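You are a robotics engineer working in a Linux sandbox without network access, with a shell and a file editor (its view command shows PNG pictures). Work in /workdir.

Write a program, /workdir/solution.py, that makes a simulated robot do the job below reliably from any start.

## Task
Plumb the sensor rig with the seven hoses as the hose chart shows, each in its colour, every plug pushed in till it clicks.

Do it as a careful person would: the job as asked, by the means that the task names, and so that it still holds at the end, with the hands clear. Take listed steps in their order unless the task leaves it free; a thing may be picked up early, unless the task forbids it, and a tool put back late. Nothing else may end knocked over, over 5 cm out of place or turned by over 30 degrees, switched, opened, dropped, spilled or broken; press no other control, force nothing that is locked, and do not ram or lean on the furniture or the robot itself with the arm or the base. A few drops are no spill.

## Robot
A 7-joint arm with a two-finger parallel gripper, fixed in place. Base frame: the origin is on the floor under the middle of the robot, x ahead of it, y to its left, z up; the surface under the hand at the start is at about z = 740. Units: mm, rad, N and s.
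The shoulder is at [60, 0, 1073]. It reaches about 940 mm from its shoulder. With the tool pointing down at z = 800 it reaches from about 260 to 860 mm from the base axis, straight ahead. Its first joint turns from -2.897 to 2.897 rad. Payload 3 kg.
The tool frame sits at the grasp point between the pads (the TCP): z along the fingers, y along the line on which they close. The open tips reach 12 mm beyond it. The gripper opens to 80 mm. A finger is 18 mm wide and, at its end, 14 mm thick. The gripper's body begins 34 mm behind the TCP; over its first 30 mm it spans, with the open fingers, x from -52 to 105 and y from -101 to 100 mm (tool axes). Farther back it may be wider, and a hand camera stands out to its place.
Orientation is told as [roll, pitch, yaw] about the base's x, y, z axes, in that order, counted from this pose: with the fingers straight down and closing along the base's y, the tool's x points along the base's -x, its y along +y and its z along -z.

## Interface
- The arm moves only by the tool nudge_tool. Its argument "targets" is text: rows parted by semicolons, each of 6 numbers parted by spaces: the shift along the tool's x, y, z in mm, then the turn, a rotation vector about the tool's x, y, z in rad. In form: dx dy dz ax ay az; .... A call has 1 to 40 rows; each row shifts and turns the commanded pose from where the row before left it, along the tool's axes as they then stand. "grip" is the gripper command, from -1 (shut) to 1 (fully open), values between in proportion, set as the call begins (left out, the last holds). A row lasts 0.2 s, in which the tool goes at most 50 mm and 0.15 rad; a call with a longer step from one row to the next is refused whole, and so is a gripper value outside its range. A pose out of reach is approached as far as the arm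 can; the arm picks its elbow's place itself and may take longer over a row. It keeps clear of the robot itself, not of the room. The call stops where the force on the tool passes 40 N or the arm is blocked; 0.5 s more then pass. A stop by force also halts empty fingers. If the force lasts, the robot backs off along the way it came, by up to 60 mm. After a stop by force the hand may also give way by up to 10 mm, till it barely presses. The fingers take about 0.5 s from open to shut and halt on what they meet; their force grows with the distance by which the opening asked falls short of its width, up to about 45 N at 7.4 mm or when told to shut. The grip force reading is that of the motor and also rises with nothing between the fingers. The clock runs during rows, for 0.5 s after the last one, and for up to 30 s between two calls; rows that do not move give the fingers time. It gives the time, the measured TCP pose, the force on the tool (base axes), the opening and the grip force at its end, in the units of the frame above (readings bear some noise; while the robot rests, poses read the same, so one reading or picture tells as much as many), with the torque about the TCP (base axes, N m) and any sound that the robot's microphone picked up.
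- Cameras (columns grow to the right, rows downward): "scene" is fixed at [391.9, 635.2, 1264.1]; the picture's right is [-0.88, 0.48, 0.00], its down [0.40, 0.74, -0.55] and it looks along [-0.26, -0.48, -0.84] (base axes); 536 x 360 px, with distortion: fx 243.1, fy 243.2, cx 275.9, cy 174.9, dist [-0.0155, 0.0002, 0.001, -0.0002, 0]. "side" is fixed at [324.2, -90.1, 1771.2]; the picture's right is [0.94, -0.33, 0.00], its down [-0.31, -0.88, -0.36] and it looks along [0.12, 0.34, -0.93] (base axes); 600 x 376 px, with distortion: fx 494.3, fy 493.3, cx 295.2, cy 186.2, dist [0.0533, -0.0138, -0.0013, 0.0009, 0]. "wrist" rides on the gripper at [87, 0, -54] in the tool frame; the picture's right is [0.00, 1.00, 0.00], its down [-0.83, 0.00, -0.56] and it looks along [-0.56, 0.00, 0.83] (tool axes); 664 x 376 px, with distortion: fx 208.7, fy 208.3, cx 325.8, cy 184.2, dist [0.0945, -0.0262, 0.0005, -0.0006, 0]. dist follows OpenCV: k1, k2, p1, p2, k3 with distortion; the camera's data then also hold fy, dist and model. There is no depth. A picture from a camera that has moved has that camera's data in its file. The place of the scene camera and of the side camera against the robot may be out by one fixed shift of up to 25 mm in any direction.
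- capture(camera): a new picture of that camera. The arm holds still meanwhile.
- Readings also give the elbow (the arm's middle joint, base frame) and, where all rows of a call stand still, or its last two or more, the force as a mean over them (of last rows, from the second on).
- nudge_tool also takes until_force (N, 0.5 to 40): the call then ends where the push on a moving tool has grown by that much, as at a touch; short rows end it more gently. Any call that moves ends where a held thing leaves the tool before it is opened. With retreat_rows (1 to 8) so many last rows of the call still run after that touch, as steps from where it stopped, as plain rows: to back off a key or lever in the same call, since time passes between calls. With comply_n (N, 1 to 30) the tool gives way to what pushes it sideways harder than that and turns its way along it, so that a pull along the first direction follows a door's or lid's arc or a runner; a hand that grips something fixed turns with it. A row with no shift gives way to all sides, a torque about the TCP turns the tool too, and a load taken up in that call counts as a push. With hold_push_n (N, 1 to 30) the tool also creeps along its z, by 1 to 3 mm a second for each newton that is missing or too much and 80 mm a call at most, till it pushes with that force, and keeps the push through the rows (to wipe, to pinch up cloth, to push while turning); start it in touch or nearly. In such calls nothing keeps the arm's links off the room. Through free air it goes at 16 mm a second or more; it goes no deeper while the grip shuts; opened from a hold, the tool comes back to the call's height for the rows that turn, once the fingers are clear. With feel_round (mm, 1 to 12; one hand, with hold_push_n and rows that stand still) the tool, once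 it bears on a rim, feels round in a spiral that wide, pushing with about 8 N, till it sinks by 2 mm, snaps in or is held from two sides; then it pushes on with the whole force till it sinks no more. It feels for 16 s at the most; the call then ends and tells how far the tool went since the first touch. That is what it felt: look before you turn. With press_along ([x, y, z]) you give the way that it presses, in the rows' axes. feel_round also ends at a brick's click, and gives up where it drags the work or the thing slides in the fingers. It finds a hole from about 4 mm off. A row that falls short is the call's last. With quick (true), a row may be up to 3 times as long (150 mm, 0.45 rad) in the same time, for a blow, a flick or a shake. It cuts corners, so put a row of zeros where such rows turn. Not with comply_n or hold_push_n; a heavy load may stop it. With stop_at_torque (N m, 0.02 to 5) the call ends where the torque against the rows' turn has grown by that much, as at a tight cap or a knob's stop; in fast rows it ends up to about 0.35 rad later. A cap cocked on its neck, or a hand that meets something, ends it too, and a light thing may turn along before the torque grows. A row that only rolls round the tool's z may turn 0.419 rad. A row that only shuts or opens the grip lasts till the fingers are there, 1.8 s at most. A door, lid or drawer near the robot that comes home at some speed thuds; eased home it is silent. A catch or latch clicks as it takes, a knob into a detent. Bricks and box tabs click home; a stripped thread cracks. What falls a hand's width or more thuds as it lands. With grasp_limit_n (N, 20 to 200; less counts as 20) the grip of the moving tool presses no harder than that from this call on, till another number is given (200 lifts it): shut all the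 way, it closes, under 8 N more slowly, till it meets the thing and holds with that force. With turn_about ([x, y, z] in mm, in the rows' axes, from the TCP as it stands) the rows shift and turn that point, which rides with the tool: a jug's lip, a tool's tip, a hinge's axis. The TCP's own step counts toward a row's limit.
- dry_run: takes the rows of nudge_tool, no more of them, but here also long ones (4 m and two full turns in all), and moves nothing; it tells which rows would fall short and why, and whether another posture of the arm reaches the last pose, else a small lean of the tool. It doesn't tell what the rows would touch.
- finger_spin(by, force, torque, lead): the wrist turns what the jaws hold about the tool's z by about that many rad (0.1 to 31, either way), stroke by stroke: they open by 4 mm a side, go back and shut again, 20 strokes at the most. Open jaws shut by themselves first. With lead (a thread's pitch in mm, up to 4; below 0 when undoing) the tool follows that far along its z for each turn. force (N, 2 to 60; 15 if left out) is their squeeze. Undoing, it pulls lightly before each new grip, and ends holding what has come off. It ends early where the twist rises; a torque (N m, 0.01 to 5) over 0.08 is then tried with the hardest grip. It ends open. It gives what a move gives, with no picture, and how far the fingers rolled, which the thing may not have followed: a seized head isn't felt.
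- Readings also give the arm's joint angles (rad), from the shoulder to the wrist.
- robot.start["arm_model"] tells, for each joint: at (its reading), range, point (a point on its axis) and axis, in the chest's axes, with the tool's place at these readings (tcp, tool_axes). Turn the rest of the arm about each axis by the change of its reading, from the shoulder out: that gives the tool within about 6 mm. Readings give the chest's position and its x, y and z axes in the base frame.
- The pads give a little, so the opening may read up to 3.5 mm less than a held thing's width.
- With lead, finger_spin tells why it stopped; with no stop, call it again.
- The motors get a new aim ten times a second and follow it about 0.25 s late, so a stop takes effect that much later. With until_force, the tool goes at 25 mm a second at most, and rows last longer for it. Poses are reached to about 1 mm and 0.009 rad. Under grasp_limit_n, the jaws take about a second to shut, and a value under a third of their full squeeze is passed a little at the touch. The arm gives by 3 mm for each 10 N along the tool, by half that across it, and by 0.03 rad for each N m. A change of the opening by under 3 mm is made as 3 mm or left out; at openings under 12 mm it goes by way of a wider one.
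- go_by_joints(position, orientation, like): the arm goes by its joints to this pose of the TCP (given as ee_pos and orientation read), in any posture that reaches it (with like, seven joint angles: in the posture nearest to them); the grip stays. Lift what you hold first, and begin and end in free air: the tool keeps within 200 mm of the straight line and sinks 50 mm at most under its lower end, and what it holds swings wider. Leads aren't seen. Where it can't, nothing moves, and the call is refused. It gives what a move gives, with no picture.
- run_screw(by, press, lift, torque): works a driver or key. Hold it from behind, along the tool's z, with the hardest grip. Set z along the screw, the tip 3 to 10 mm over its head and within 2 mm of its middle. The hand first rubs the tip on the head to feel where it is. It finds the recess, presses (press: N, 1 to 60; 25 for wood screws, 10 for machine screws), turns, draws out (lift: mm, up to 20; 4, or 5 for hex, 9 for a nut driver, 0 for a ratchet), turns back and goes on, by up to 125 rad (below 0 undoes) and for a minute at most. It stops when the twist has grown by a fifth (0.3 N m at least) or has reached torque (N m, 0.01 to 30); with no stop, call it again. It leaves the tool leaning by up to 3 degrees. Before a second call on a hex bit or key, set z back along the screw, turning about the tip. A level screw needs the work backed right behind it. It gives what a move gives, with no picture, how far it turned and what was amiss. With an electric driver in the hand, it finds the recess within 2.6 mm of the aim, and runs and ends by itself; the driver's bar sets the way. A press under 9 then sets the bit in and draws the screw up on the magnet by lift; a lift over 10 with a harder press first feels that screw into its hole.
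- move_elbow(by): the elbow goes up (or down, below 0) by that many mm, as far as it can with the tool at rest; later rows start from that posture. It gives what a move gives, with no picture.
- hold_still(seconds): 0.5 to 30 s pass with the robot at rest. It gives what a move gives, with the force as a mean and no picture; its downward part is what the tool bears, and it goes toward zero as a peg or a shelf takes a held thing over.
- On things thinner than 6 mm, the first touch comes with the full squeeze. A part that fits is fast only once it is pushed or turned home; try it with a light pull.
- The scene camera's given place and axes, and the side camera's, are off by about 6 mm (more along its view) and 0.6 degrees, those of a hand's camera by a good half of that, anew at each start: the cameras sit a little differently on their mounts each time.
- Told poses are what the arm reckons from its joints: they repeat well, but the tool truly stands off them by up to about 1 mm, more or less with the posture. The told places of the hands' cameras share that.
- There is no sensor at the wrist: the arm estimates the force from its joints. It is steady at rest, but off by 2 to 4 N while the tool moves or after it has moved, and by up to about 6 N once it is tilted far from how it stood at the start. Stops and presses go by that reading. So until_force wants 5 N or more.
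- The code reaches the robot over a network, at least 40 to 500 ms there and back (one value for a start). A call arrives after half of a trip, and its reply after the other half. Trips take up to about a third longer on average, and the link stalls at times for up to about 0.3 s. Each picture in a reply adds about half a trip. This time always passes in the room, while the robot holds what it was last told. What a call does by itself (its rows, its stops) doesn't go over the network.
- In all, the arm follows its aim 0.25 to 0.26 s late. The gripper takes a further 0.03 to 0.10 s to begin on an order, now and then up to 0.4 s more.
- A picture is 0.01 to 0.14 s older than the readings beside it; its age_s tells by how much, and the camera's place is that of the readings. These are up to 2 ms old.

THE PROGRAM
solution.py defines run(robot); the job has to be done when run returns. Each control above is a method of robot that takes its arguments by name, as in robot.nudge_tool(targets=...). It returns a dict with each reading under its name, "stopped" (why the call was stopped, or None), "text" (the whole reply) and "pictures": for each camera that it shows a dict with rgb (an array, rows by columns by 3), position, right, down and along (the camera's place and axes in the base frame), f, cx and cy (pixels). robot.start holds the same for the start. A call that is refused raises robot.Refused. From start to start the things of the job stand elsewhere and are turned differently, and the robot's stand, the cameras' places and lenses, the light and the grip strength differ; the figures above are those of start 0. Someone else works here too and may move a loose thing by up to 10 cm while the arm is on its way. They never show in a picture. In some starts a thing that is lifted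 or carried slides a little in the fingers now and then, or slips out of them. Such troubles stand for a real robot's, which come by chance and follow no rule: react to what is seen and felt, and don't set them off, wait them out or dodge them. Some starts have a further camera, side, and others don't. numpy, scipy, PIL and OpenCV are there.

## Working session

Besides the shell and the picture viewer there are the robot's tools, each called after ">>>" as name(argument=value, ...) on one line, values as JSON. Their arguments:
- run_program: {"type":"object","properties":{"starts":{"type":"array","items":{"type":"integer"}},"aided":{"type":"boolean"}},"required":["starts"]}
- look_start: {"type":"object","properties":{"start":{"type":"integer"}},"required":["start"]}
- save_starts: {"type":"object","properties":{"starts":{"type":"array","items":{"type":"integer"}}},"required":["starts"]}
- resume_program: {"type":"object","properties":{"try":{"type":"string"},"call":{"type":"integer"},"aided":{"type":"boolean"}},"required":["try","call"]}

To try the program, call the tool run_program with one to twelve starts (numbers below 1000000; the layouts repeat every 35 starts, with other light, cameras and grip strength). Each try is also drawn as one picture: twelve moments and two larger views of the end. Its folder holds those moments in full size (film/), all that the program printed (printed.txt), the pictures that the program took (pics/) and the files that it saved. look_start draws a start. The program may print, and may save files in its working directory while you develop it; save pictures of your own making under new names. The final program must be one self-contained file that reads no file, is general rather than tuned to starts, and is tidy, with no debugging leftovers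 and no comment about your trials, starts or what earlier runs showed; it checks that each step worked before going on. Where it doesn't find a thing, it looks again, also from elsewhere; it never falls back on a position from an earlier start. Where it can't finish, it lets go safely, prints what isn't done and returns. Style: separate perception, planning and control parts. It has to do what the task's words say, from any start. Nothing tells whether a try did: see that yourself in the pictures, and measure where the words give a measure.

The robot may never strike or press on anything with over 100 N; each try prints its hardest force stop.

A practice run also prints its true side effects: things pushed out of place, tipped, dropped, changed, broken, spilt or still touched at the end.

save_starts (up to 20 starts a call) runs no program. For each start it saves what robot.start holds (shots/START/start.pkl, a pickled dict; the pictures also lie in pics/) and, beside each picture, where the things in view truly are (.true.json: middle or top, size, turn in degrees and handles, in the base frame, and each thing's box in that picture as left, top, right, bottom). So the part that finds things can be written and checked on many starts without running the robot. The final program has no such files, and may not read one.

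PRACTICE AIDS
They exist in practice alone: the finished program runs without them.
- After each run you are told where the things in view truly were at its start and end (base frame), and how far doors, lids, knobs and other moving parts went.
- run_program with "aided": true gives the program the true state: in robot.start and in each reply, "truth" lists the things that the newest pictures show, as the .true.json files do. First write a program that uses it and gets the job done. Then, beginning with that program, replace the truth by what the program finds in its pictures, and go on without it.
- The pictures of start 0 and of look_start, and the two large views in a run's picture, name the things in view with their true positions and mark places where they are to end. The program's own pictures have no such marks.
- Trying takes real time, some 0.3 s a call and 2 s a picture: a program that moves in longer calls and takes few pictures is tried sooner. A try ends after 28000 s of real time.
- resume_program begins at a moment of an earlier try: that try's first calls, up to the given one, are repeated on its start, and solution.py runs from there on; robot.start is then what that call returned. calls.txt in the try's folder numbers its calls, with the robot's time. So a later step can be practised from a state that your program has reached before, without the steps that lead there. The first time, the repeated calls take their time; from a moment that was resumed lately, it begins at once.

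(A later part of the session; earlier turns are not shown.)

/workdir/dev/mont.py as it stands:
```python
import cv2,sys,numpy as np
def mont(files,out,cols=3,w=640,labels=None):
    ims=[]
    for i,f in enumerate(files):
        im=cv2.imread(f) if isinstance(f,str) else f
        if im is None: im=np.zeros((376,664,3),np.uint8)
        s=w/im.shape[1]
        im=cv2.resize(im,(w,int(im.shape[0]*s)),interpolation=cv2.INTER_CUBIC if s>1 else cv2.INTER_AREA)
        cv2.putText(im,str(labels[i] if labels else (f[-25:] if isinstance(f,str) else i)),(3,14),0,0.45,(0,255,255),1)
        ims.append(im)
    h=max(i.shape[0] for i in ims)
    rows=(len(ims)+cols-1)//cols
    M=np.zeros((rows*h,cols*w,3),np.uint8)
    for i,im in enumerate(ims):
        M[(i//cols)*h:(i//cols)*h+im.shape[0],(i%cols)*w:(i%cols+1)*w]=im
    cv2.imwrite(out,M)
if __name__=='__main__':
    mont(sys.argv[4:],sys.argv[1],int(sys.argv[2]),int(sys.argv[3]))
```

View /workdir/view/a.png

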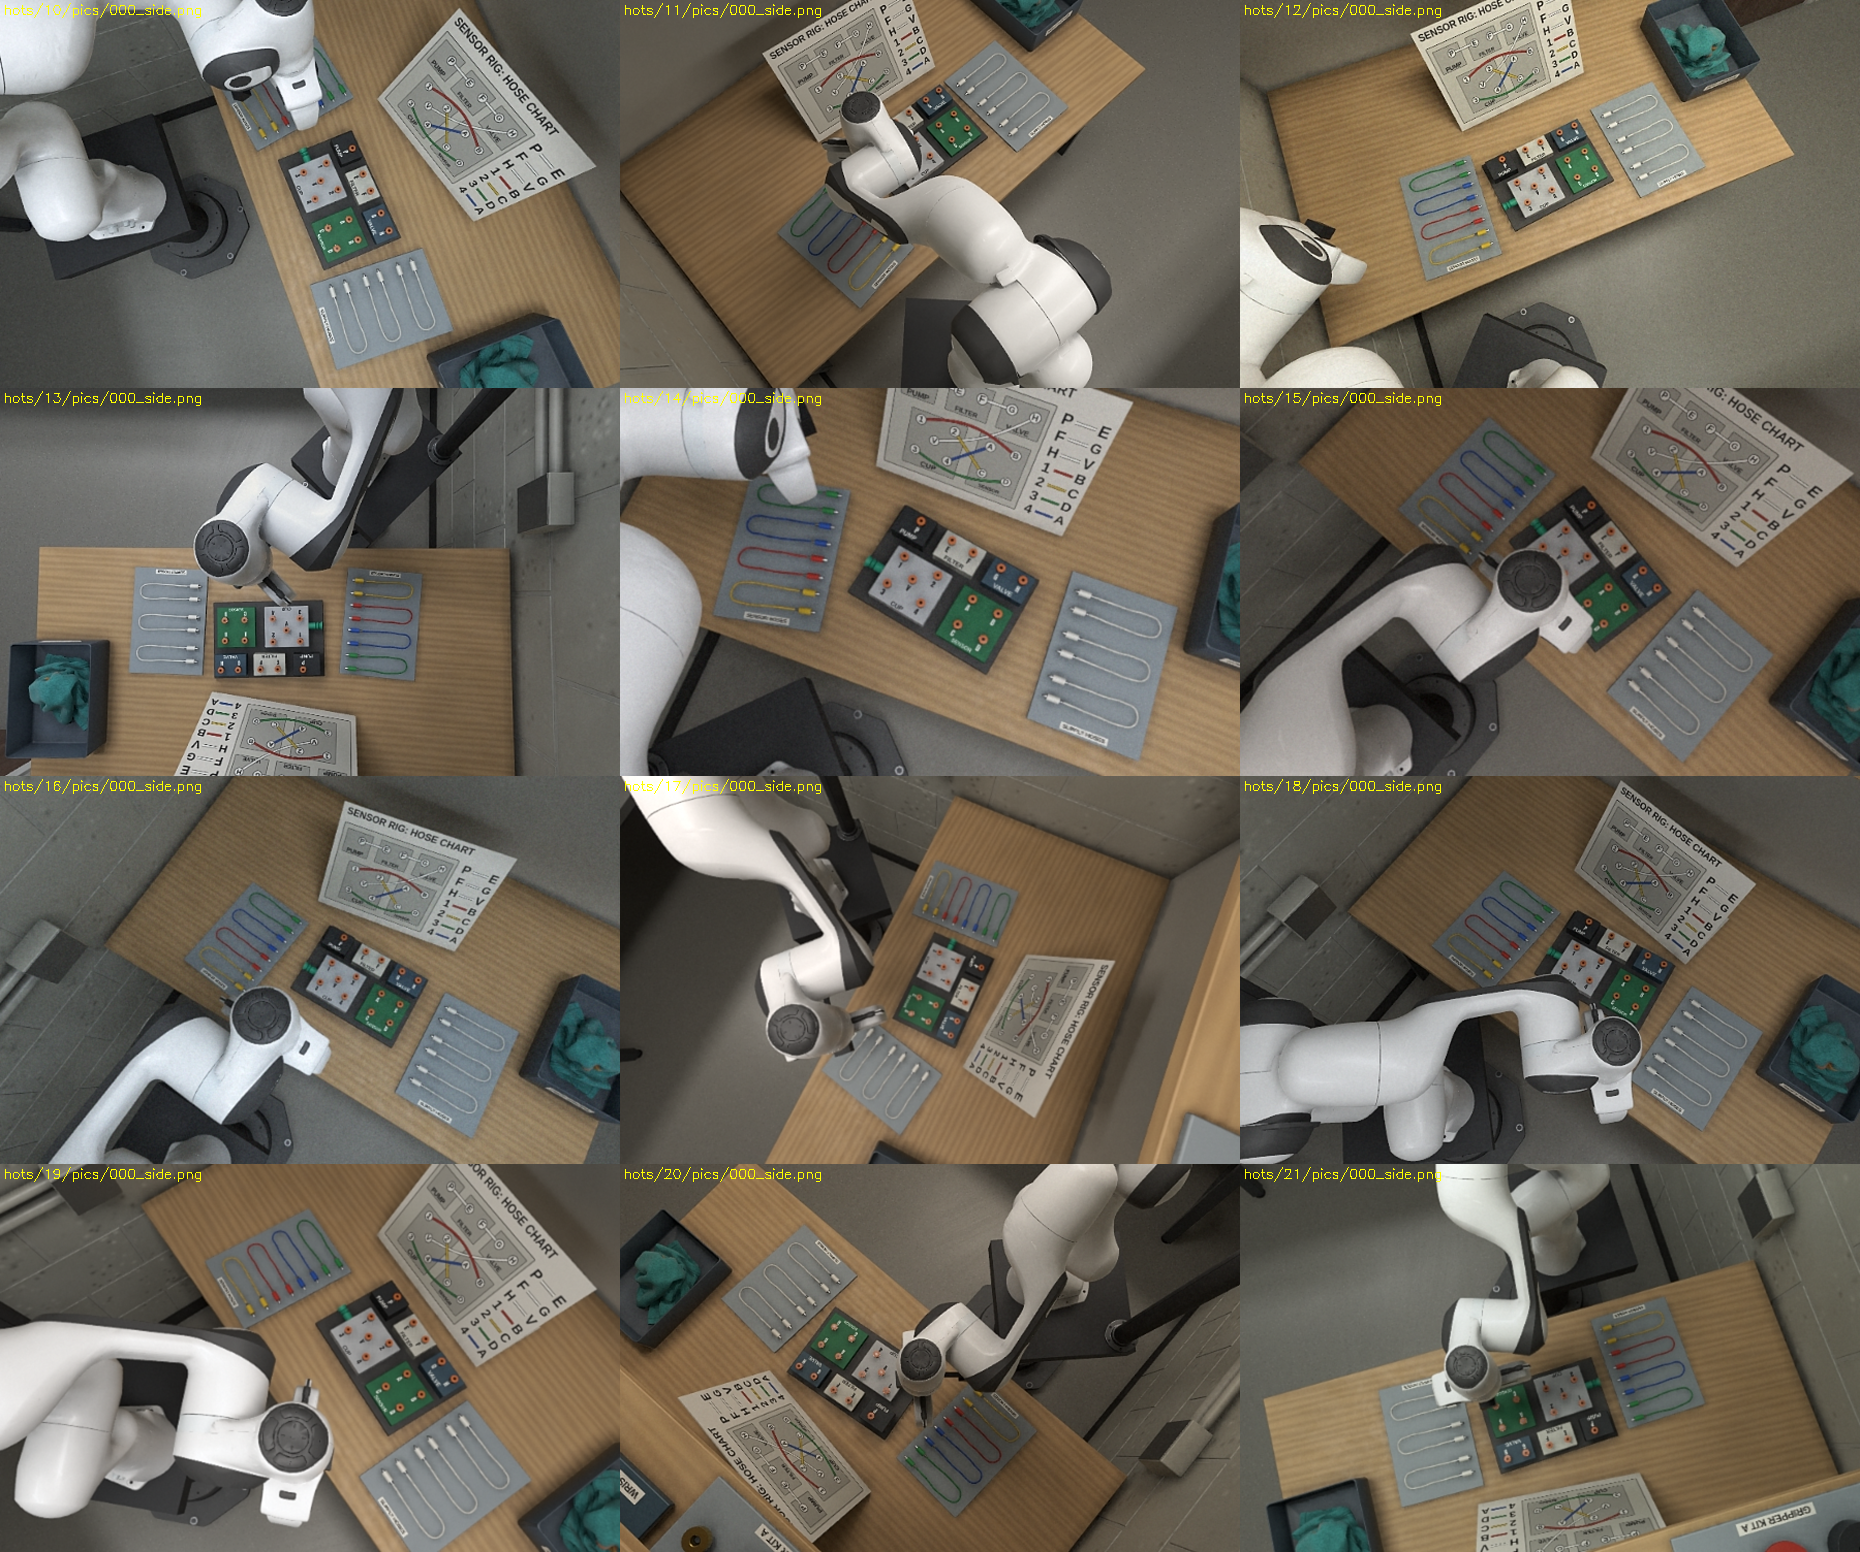

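View /workdir/view/b.png

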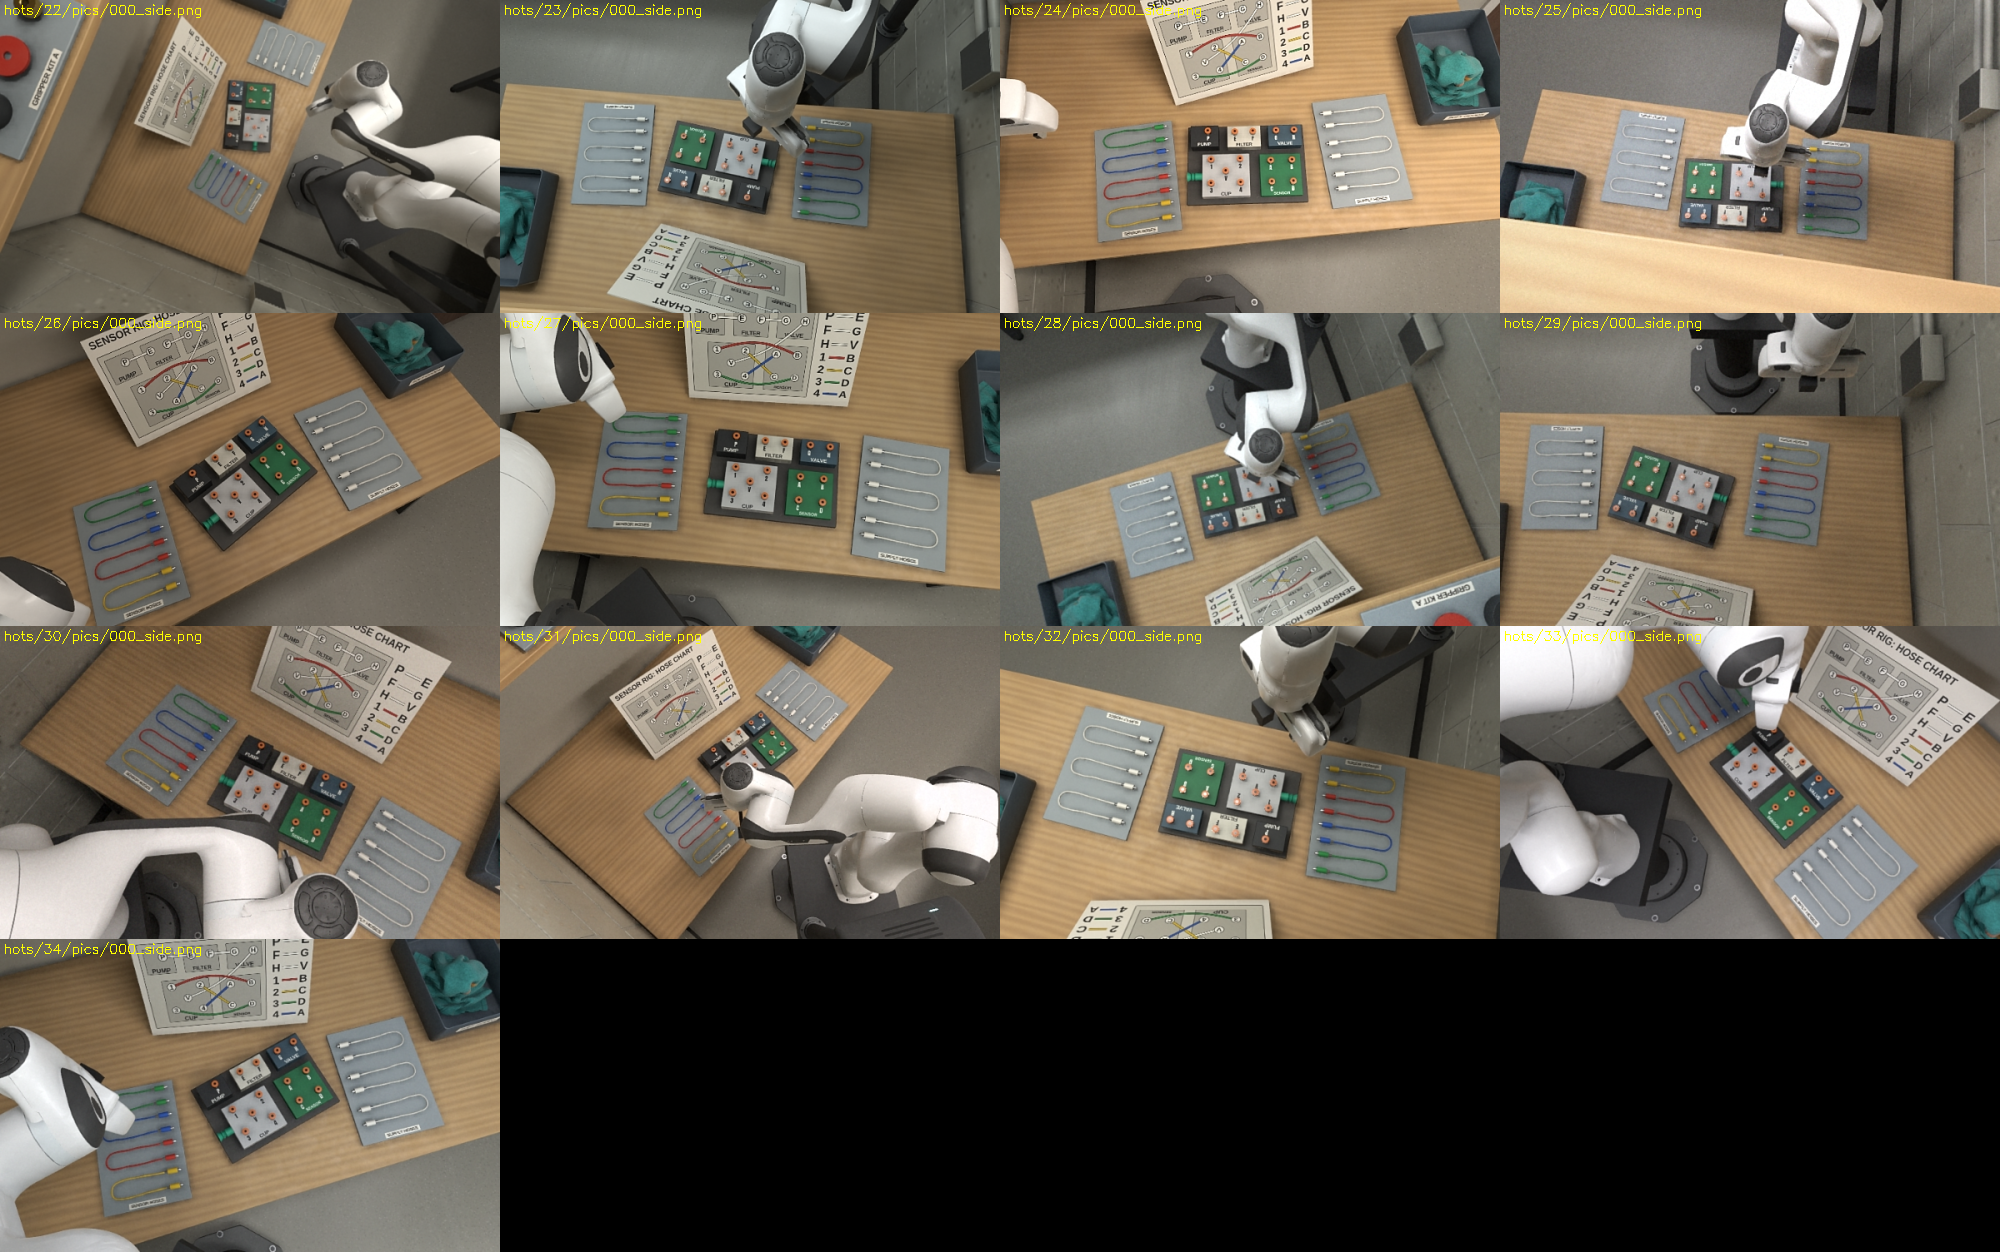

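View /workdir/view/c.png

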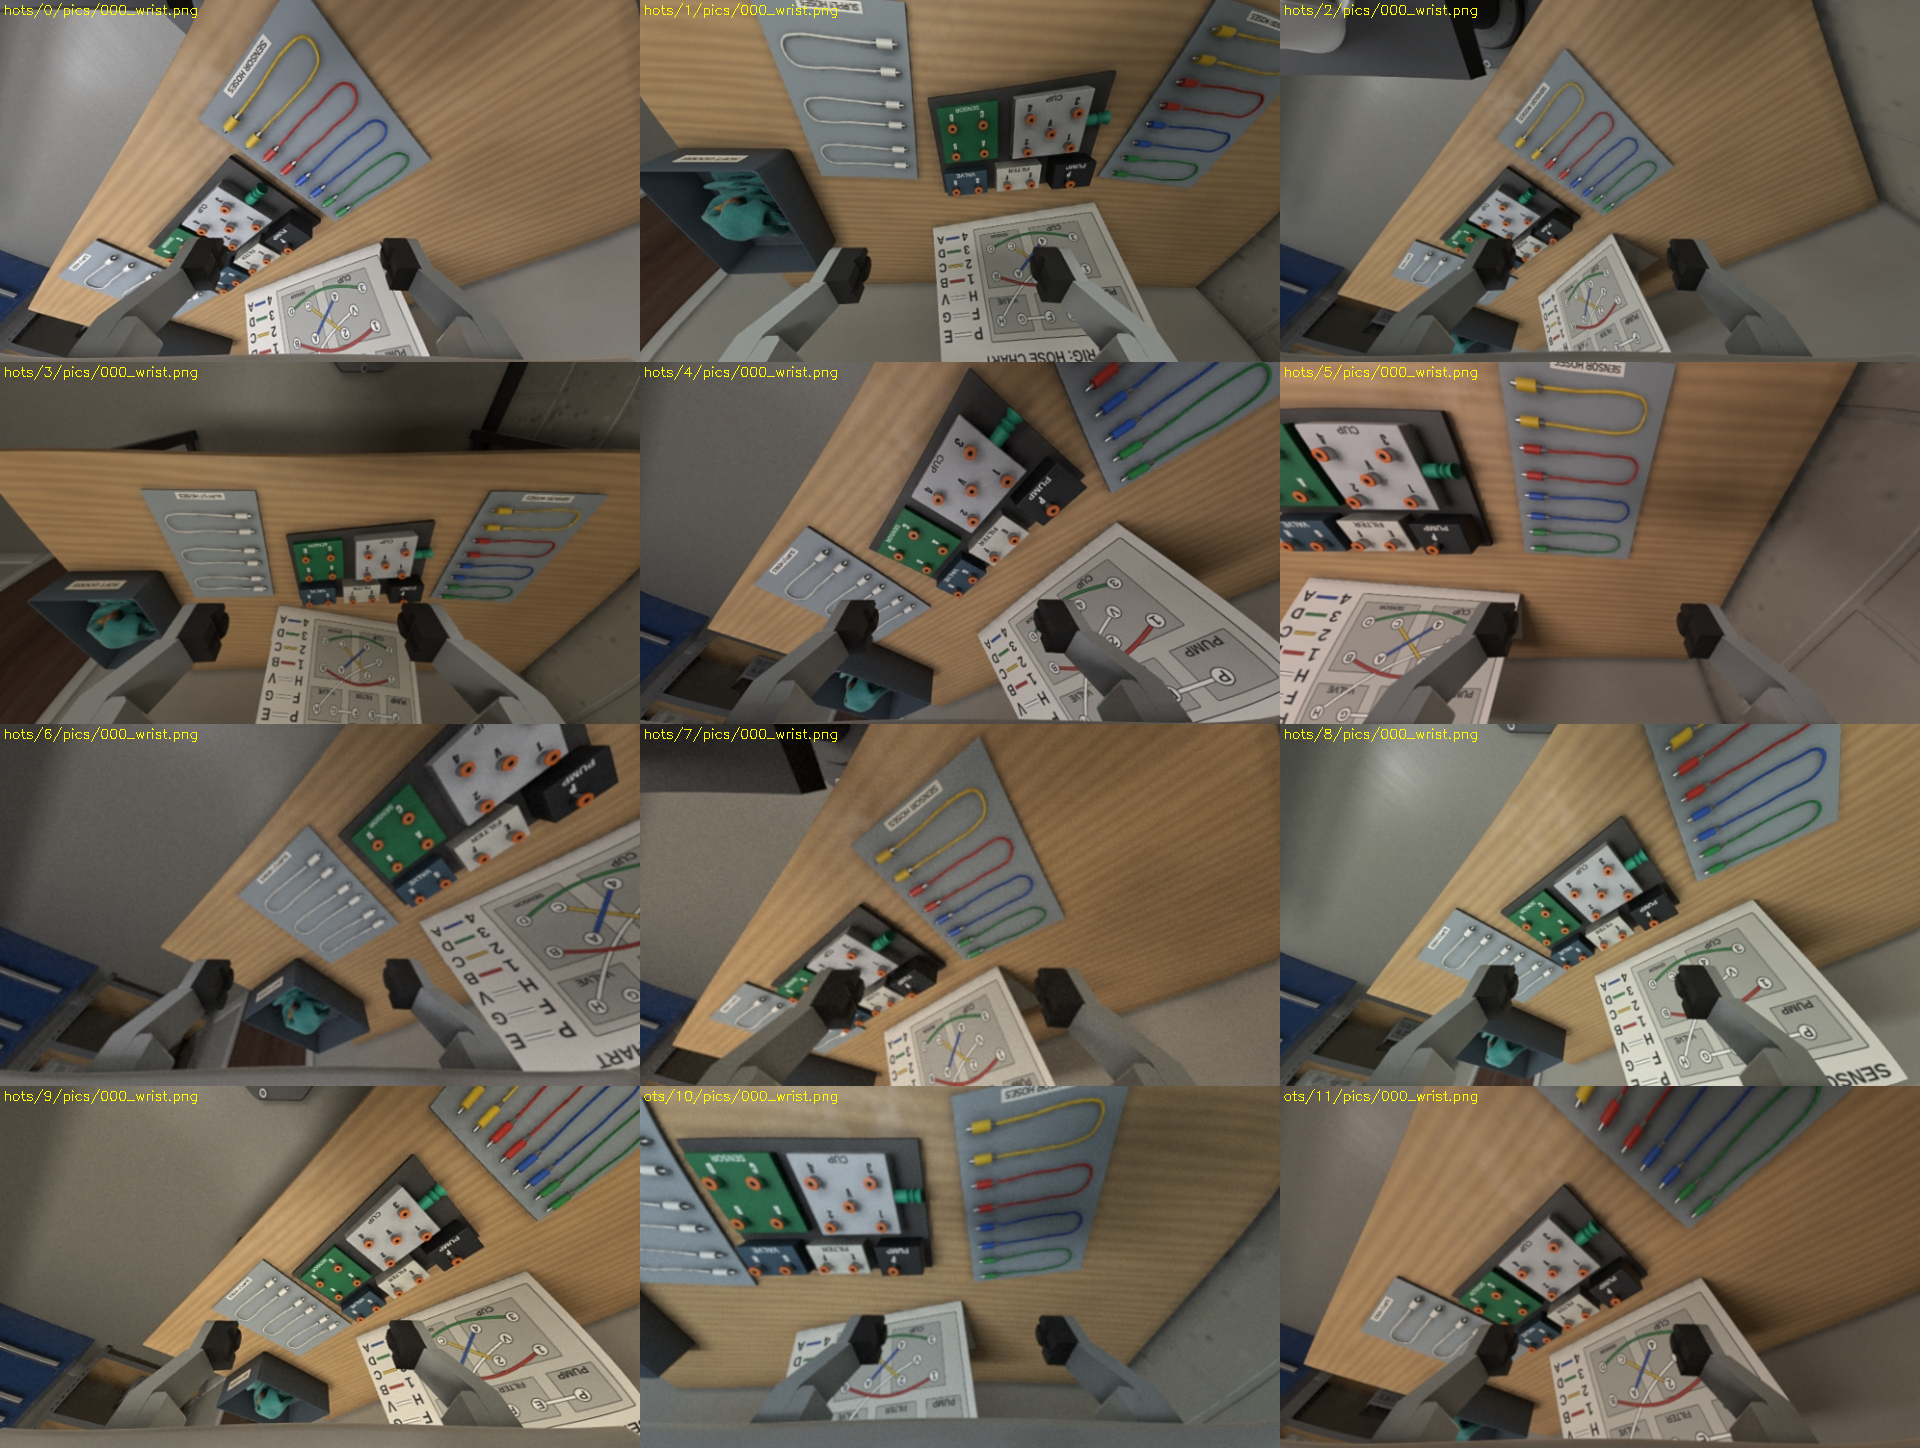

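View /workdir/view/d.png

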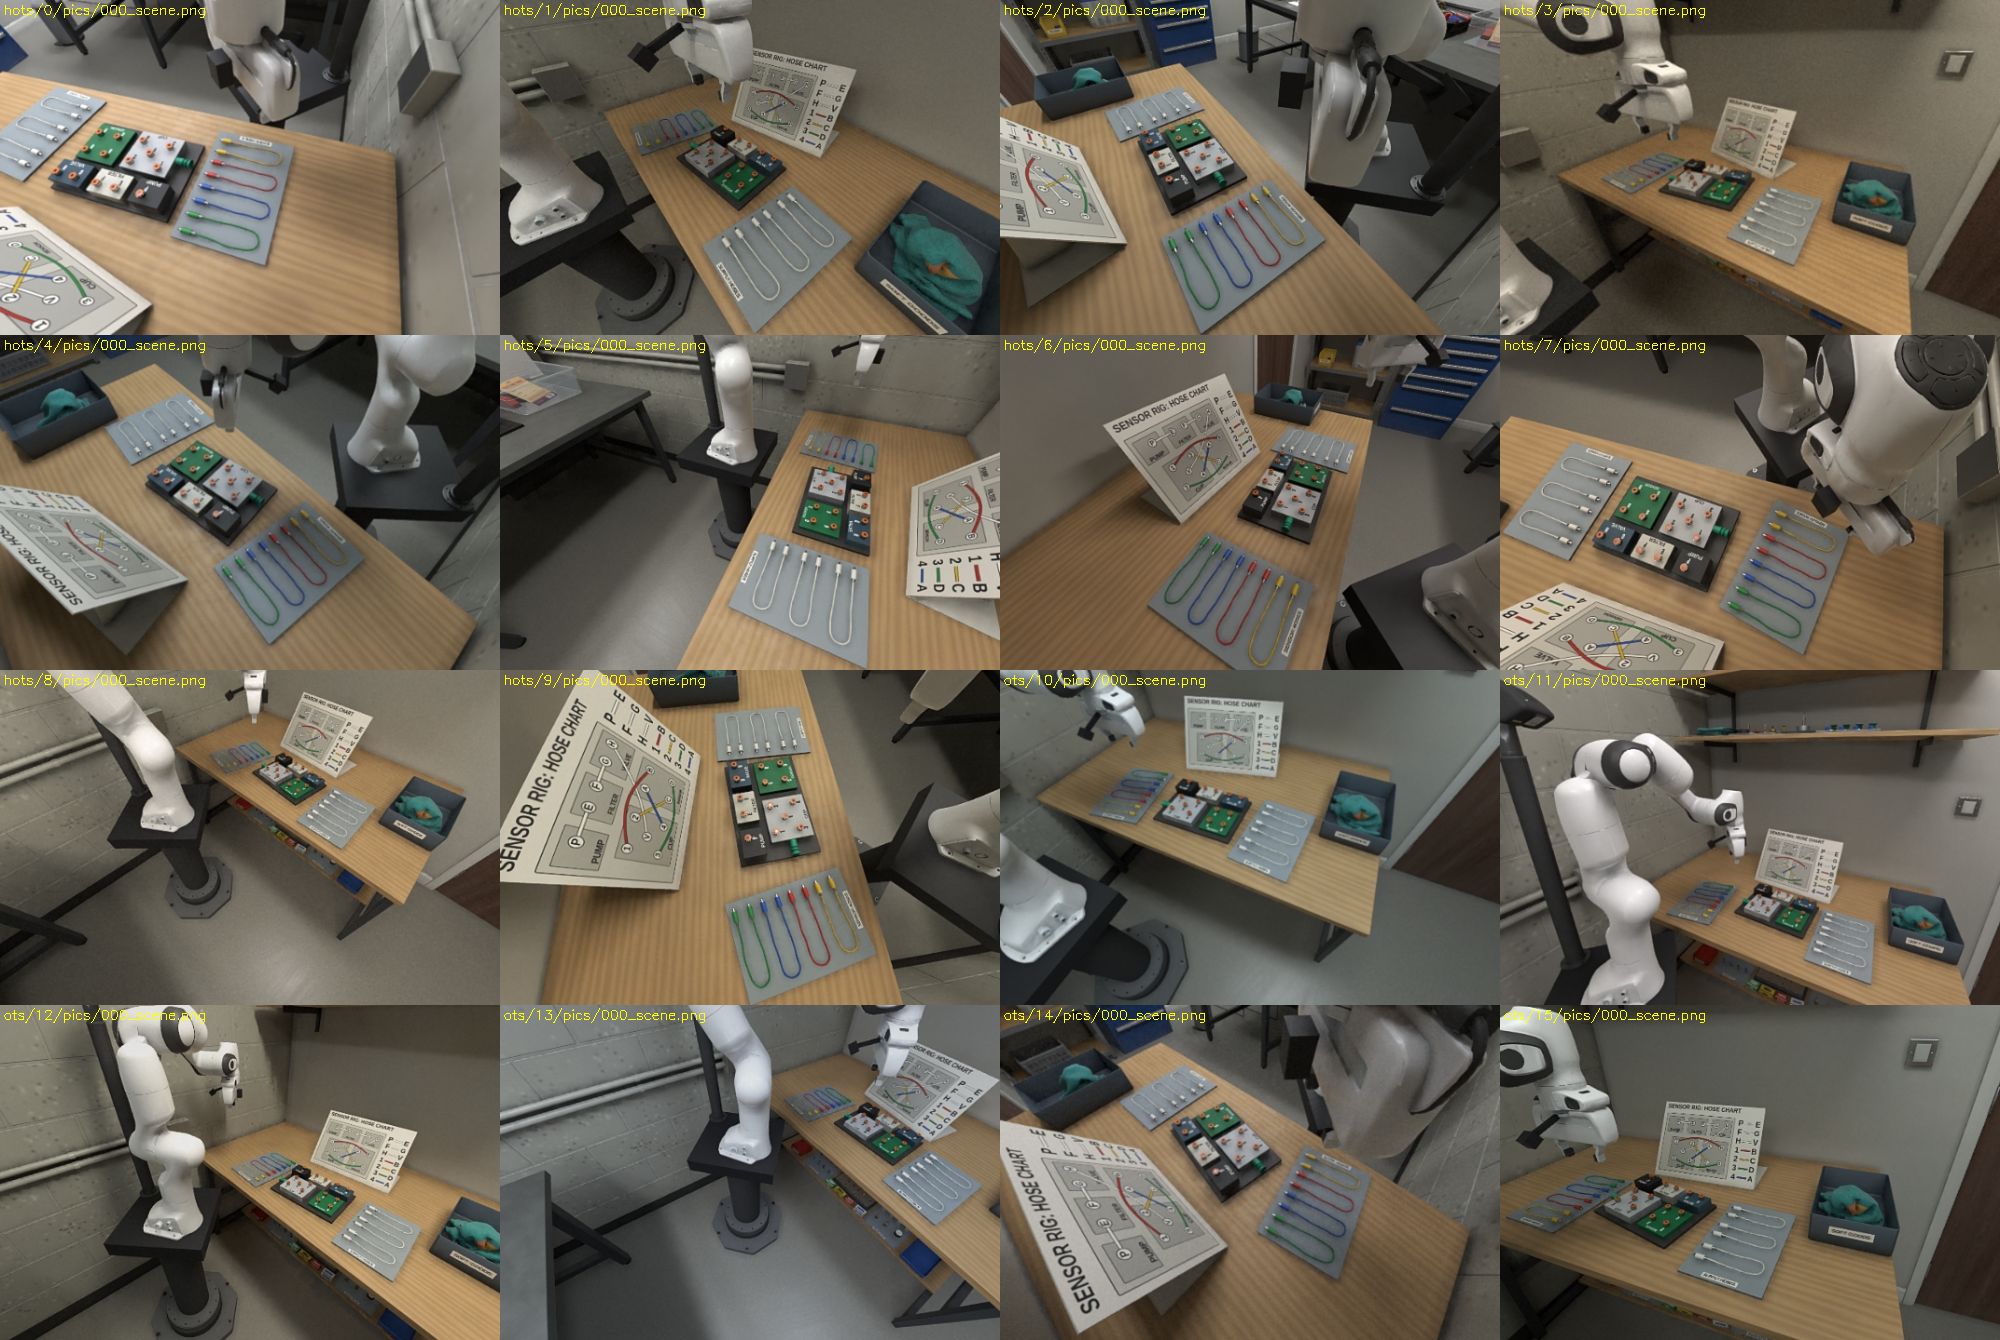

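```bash
cd /workdir; cat > dev/base.py <<'E'
import numpy as np, cv2, pickle, time
from scipy.spatial.transform import Rotation as Rot
R0=np.diag([-1.,1,-1])
def rot_of(o): return Rot.from_euler('xyz',o).as_matrix()@R0
def ori_of(R): return Rot.from_matrix(R@R0).as_euler('xyz')
def unit(v): v=np.asarray(v,float); return v/np.linalg.norm(v)
def tool_R(heading,tilt):
    """camera side (+x) points to `heading` (rad); tilt>0 lowers the camera side"""
    h=np.array([np.cos(heading),np.sin(heading),0]); d=np.array([0,0,-1.])
    x=h*np.cos(tilt)+d*np.sin(tilt); z=d*np.cos(tilt)-h*np.sin(tilt)
    return np.column_stack([x,np.cross(z,x),z])
class Arm:
    def __init__(s,robot):
        s.r=robot; s.last=robot.start; s.n=0; s.log=[]
    @property
    def p(s): return np.array(s.last['ee_pos'],float)
    @property
    def R(s): return rot_of(s.last['orientation'])
    def show(s,tag=''):
        l=s.last
        print(tag,'t',l['time_s'],l['ee_pos'],l['orientation'],'F',l['force'],'T',l['torque'],'w',l['grip_width'],l['gripper_force'],'stop',l['stopped'],{k:v for k,v in l.items() if 'sound' in k or 'heard' in k})
    def rows(s,p,R,step=30,turn=0.12):
        p0,Ra=s.p,s.R
        rv=Rot.from_matrix(Ra.T@R).as_rotvec()
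        n=int(max(1,np.ceil(np.linalg.norm(p-p0)/step),np.ceil(np.linalg.norm(rv)/turn)))
        out=[]
        for i in range(n):
            Ri=Ra@Rot.from_rotvec(rv*i/n).as_matrix()
            out.append(np.r_[Ri.T@(p-p0)/n,rv/n])
        return out
    def nudge(s,rows,**k):
        t='; '.join(' '.join('%.4f'%v for v in r) for r in rows)
        s.last=s.r.nudge_tool(targets=t,**k); return s.last
    def move(s,p,R=None,step=30,turn=0.12,**k):
        R=s.R if R is None else R
        rows=s.rows(np.array(p,float),R,step,turn)
        for i in range(0,len(rows),40):
            s.nudge(rows[i:i+40],**k)
            if s.last['stopped']: break
        return s.last
    def grip(s,w,**k): return s.nudge([np.zeros(6)],grip=w/40-1,**k)
    def snap(s,cam='wrist',tag=''):
        r=s.r.capture(camera=cam)
        s.log.append((tag,cam,r)); return r
    def save(s,name='log.pkl'): pickle.dump(s.log,open(name,'wb'))
E
cat > dev/e1.py <<'E'
def run(robot):
    a=Arm(robot)
    t0=time.time()
    a.nudge([[0,0,-20,0,0,0]]); print(a.last['text']); print(list(a.last.keys()), list(a.last.get('pictures',{}).keys()))
    r=a.snap(); print(r['text']); print(list(r.keys()))
    c=np.array([530,200,780.]); fw=np.radians(42)
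    back=fw+np.pi
    def look(target,heading,tilt,dist,tag):
        R=tool_R(heading,tilt)
        al=R@np.array([-0.56,0,0.83]); cam=np.array(target)-al*dist
        p=cam-R@np.array([87,0,-54.])
        p[2]=max(p[2],860)
        a.move(p,R); a.show(tag); print('   asked',np.round(p,1),np.round(ori_of(R),3), a.last['joint angles']); a.snap('wrist',tag)
    a.grip(80)
    look(c,back,-0.5,280,'rig')
    look(c,back,-0.5,180,'rig')
    look(c,back,0,200,'rig')
    look(c,back-0.8,-0.3,200,'rig')
    look(c,back-1.6,-0.3,200,'rig')
    look(c,back+0.6,-0.3,200,'rig')
    lat=np.array([np.sin(fw),-np.cos(fw),0])
    look(c+lat*70,back,-0.3,150,'rig')
    look(c-lat*70,back,-0.3,150,'rig')
    a.snap('side'); a.snap('scene')
    a.move([350,320,920],tool_R(back,0))
    for h,tl,z in ((back,-0.55,830),(back,0,790),(back-1.57,0,790)):
        R=tool_R(h,tl); p=np.array([328,297,z])+R[:,0]*[1,1,0]*(-60 if tl else -25)
        a.move(p+[0,0,60],R); a.move(p,R); a.show('plug'); a.snap('wrist','plug')
    a.snap('side'); a.snap('scene')
    a.move(a.p+[0,0,150])
    a.save(); print('real',time.time()-t0)
E
cat dev/base.py dev/e1.py > solution.py
```

```text
(no output)
```

>>> run_program(starts=[0], aided=true)

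```text
start 0: the program ran to its end; ended at 34 s after 34 calls; force stops 0; side effects: none; picture: runs/003_start0/film.png
truly, at the start (base frame, mm): red hose middle [288.0, 388.0, 751.0]; red hose plug middle [340.0, 309.0, 754.0], turned 45.0 degrees; red hose plug middle [367.0, 336.0, 754.0], turned -135.0 degrees; white hose middle [829.0, -22.0, 751.0]; white hose plug middle [756.0, 37.0, 754.0], turned -140.0 degrees; white hose plug middle [785.0, 61.0, 754.0], turned 39.0 degrees; white hose middle [759.0, -79.0, 751.0]; white hose plug middle [686.0, -20.0, 754.0], turned -140.0 degrees; white hose plug middle [716.0, 4.0, 754.0], turned 39.0 degrees; white hose middle [690.0, -136.0, 751.0]; white hose plug middle [617.0, -77.0, 754.0], turned -140.0 degrees; white hose plug middle [646.0, -53.0, 754.0], turned 39.0 degrees; yellow hose middle [237.0, 336.0, 751.0]; yellow hose plug middle [289.0, 258.0, 754.0], turned -133.0 degrees; yellow hose plug middle [316.0, 285.0, 754.0], turned -134.0 degrees; green hose middle [390.0, 489.0, 751.0]
truly, at the end (base frame, mm): red hose middle [288.0, 388.0, 751.0]; red hose plug middle [340.0, 309.0, 754.0], turned 45.0 degrees; red hose plug middle [367.0, 336.0, 754.0], turned -135.0 degrees; white hose middle [829.0, -22.0, 751.0]; white hose plug middle [756.0, 37.0, 754.0], turned -140.0 degrees; white hose plug middle [785.0, 61.0, 754.0], turned 39.0 degrees; white hose middle [759.0, -79.0, 751.0]; white hose plug middle [686.0, -20.0, 754.0], turned -140.0 degrees; white hose plug middle [716.0, 4.0, 754.0], turned 39.0 degrees; white hose middle [690.0, -136.0, 751.0]; white hose plug middle [617.0, -77.0, 754.0], turned -140.0 degrees; white hose plug middle [646.0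, -53.0, 754.0], turned 39.0 degrees; yellow hose middle [237.0, 336.0, 751.0]; yellow hose plug middle [289.0, 258.0, 754.0], turned -133.0 degrees; yellow hose plug middle [316.0, 285.0, 754.0], turned -134.0 degrees; green hose middle [390.0, 489.0, 751.0]
01], [0.0, 1.0, 0.0001], [-0.0001, -0.0001, 1.0]]
['stopped', 'text', 'time_s', 'ee_pos', 'orientation', 'force', 'torque', 'grip_width', 'gripper_force', 'joint angles', 'elbow', "joints allow a turn about the tool's z of", 'chest position', 'chest axes', 'truth', 'pictures'] []
taken
['stopped', 'text', 'taken', 'truth', 'pictures']
rig t 4.5 [548.3, 215.6, 970.2] [0.002, 0.499, 0.735] F [-1.4, 3.0, -0.3] T [-0.48, 0.15, 0.08] w 80.0 0.1 stop None {}
   asked [548.  216.2 970. ] [-0.     0.5    0.733] [0.759, 0.37, -0.33, 1.817, -0.03, 1.45, -0.304]
rig t 6.0 [554.9, 222.9, 870.3] [0.002, 0.499, 0.735] F [-1.0, 0.1, -0.2] T [-0.17, 0.13, 0.07] w 80.0 0.0 stop None {}
   asked [555.  222.5 870.3] [-0.     0.5    0.733] [0.726, 0.543, -0.29, 1.829, 0.01, 1.269, -0.3]
rig t 7.7 [511.4, 183.4, 892.1] [-0.005, -0.002, 0.733] F [2.1, -0.6, 1.5] T [0.07, 0.2, -0.19] w 80.0 0.1 stop None {}
   asked [511.4 183.3 892. ] [0.    0.    0.733] [0.696, 0.129, -0.304, 2.443, 0.063, 0.571, -0.391]
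rig t 9.9 [539.3, 199.3, 893.6] [0.0, 0.302, -0.07] F [-0.2, 1.8, 1.2] T [-0.26, 0.08, -0.06] w 80.0 0.1 stop None {}
   asked [539.2 199.4 894.4] [ 0.     0.3   -0.067] [0.721, 0.332, -0.375, 2.105, 0.281, 1.026, 0.236]
rig t 12.0 [536.3, 193.1, 895.0] [-0.003, 0.295, -0.871] F [-0.7, -1.6, -0.8] T [0.0, 0.0, -0.08] w 80.0 0.1 stop None {}
   asked [536.  193.  894.4] [ 0.     0.3   -0.867] [0.735, 0.251, -0.419, 2.244, 0.506, 0.85, 0.82]
rig t 16.5 [531.4, 208.8, 894.1] [0.003, 0.3, 1.34] F [-0.7, -1.2, 1.1] T [0.16, 0.06, -0.14] w 80.0 0.1 stop None {}
   asked [532.2 209.  894.4] [-0.     0.3    1.333] [0.723, 0.274, -0.248, 2.189, -0.202, 0.897, -0.723]
rig t 18.3 [595.1, 164.2, 859.7] [0.007, 0.296, 0.735] F [-2.7, -0.9, 0.5] T [-0.02, -0.12, -0.07] w 80.0 0.2 stop None {}
   asked [594.5 163.8 860. ] [0.    0.3   0.733] [0.641, 0.494, -0.333, 1.955, 0.054, 0.993, -0.445]
rig t 20.0 [500.9, 267.1, 859.6] [-0.011, 0.302, 0.727] F [-0.8, -2.6, -1.0] T [0.12, 0.01, -0.15] w 80.0 0.0 stop None {}
   asked [500.8 267.9 860. ] [0.    0.3   0.733] [0.806, 0.386, -0.251, 2.112, 0.042, 0.953, -0.199]
plug t 24.6 [366.6, 331.3, 830.5] [0.0, 0.553, 0.728] F [-0.7, -0.8, 1.4] T [-0.11, 0.03, -0.06] w 80.0 0.0 stop None {}
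plug t 27.3 [346.8, 314.2, 790.0] [0.0, 0.002, 0.735] F [-0.7, -1.3, 1.1] T [0.14, 0.0, -0.06] w 80.0 0.1 stop None {}
plug t 31.9 [344.3, 277.6, 788.9] [0.0, -0.002, -0.835] F [-0.6, -1.3, -0.6] T [0.18, 0.08, -0.02] w 80.0 0.0 stop None {}
real 24.94646978378296
```

```bash
cd /workdir; ls runs/003_start0 runs/003_start0/pics | head -60; head -20 runs/003_start0/printed.txt; head -5 runs/003_start0/calls.txt; f=$(ls runs/003_start0/pics/*wrist.png); python3 dev/mont.py view/a.png 2 900 $(echo $f | tr ' ' '\n' | sed -n '3p;5p;6p;8p;11p;12p')
```

```text
runs/003_start0:
calls.txt
film
film.png
log.pkl
pics
printed.txt
solution.py

runs/003_start0/pics:
000_scene.json
000_scene.png
000_side.json
000_side.png
000_wrist.json
000_wrist.png
002_wrist.json
002_wrist.png
005_wrist.json
005_wrist.png
008_wrist.json
008_wrist.png
010_wrist.json
010_wrist.png
012_wrist.json
012_wrist.png
015_wrist.json
015_wrist.png
017_wrist.json
017_wrist.png
020_wrist.json
020_wrist.png
022_wrist.json
022_wrist.png
023_side.json
023_side.png
024_scene.json
024_scene.png
028_wrist.json
028_wrist.png
032_wrist.json
032_wrist.png
036_wrist.json
036_wrist.png
037_side.json
037_side.png
038_scene.json
038_scene.png
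time_s: 0.8
ee_pos: [270.8, 375.7, 1016.0]
orientation: [0.002, 0.002, -0.003]
force: [-0.8, -1.9, -0.9]
torque: [0.12, -0.03, -0.08]
grip_width: 80.0
gripper_force: 0.2
joint angles: [1.04, -0.281, 0.017, 2.529, 0.009, 0.892, 1.054]
elbow: [54.9, -6.1, 1399.0]
joints allow a turn about the tool's z of: [1.047, -5.411]
chest position: [-0.2, 0.1, 1073.1]
chest axes: [[1.0, 0.0, 0.0001], [0.0, 1.0, 0.0001], [-0.0001, -0.0001, 1.0]]
['stopped', 'text', 'time_s', 'ee_pos', 'orientation', 'force', 'torque', 'grip_width', 'gripper_force', 'joint angles', 'elbow', "joints allow a turn about the tool's z of", 'chest position', 'chest axes', 'truth', 'pictures'] []
taken
['stopped', 'text', 'taken', 'truth', 'pictures']
rig t 4.5 [548.3, 215.6, 970.2] [0.002, 0.499, 0.735] F [-1.4, 3.0, -0.3] T [-0.48, 0.15, 0.08] w 80.0 0.1 stop None {}
   asked [548.  216.2 970. ] [-0.     0.5    0.733] [0.759, 0.37, -0.33, 1.817, -0.03, 1.45, -0.304]
rig t 6.0 [554.9, 222.9, 870.3] [0.002, 0.499, 0.735] F [-1.0, 0.1, -0.2] T [-0.17, 0.13, 0.07] w 80.0 0.0 stop None {}
   asked [555.  222.5 870.3] [-0.     0.5    0.733] [0.726, 0.543, -0.29, 1.829, 0.01, 1.269, -0.3]
rig t 7.7 [511.4, 183.4, 892.1] [-0.005, -0.002, 0.733] F [2.1, -0.6, 1.5] T [0.07, 0.2, -0.19] w 80.0 0.1 stop None {}
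1 0.8 s nudge_tool
2 0.8 s capture
3 1.6 s nudge_tool
4 4.5 s nudge_tool
5 4.6 s capture
```

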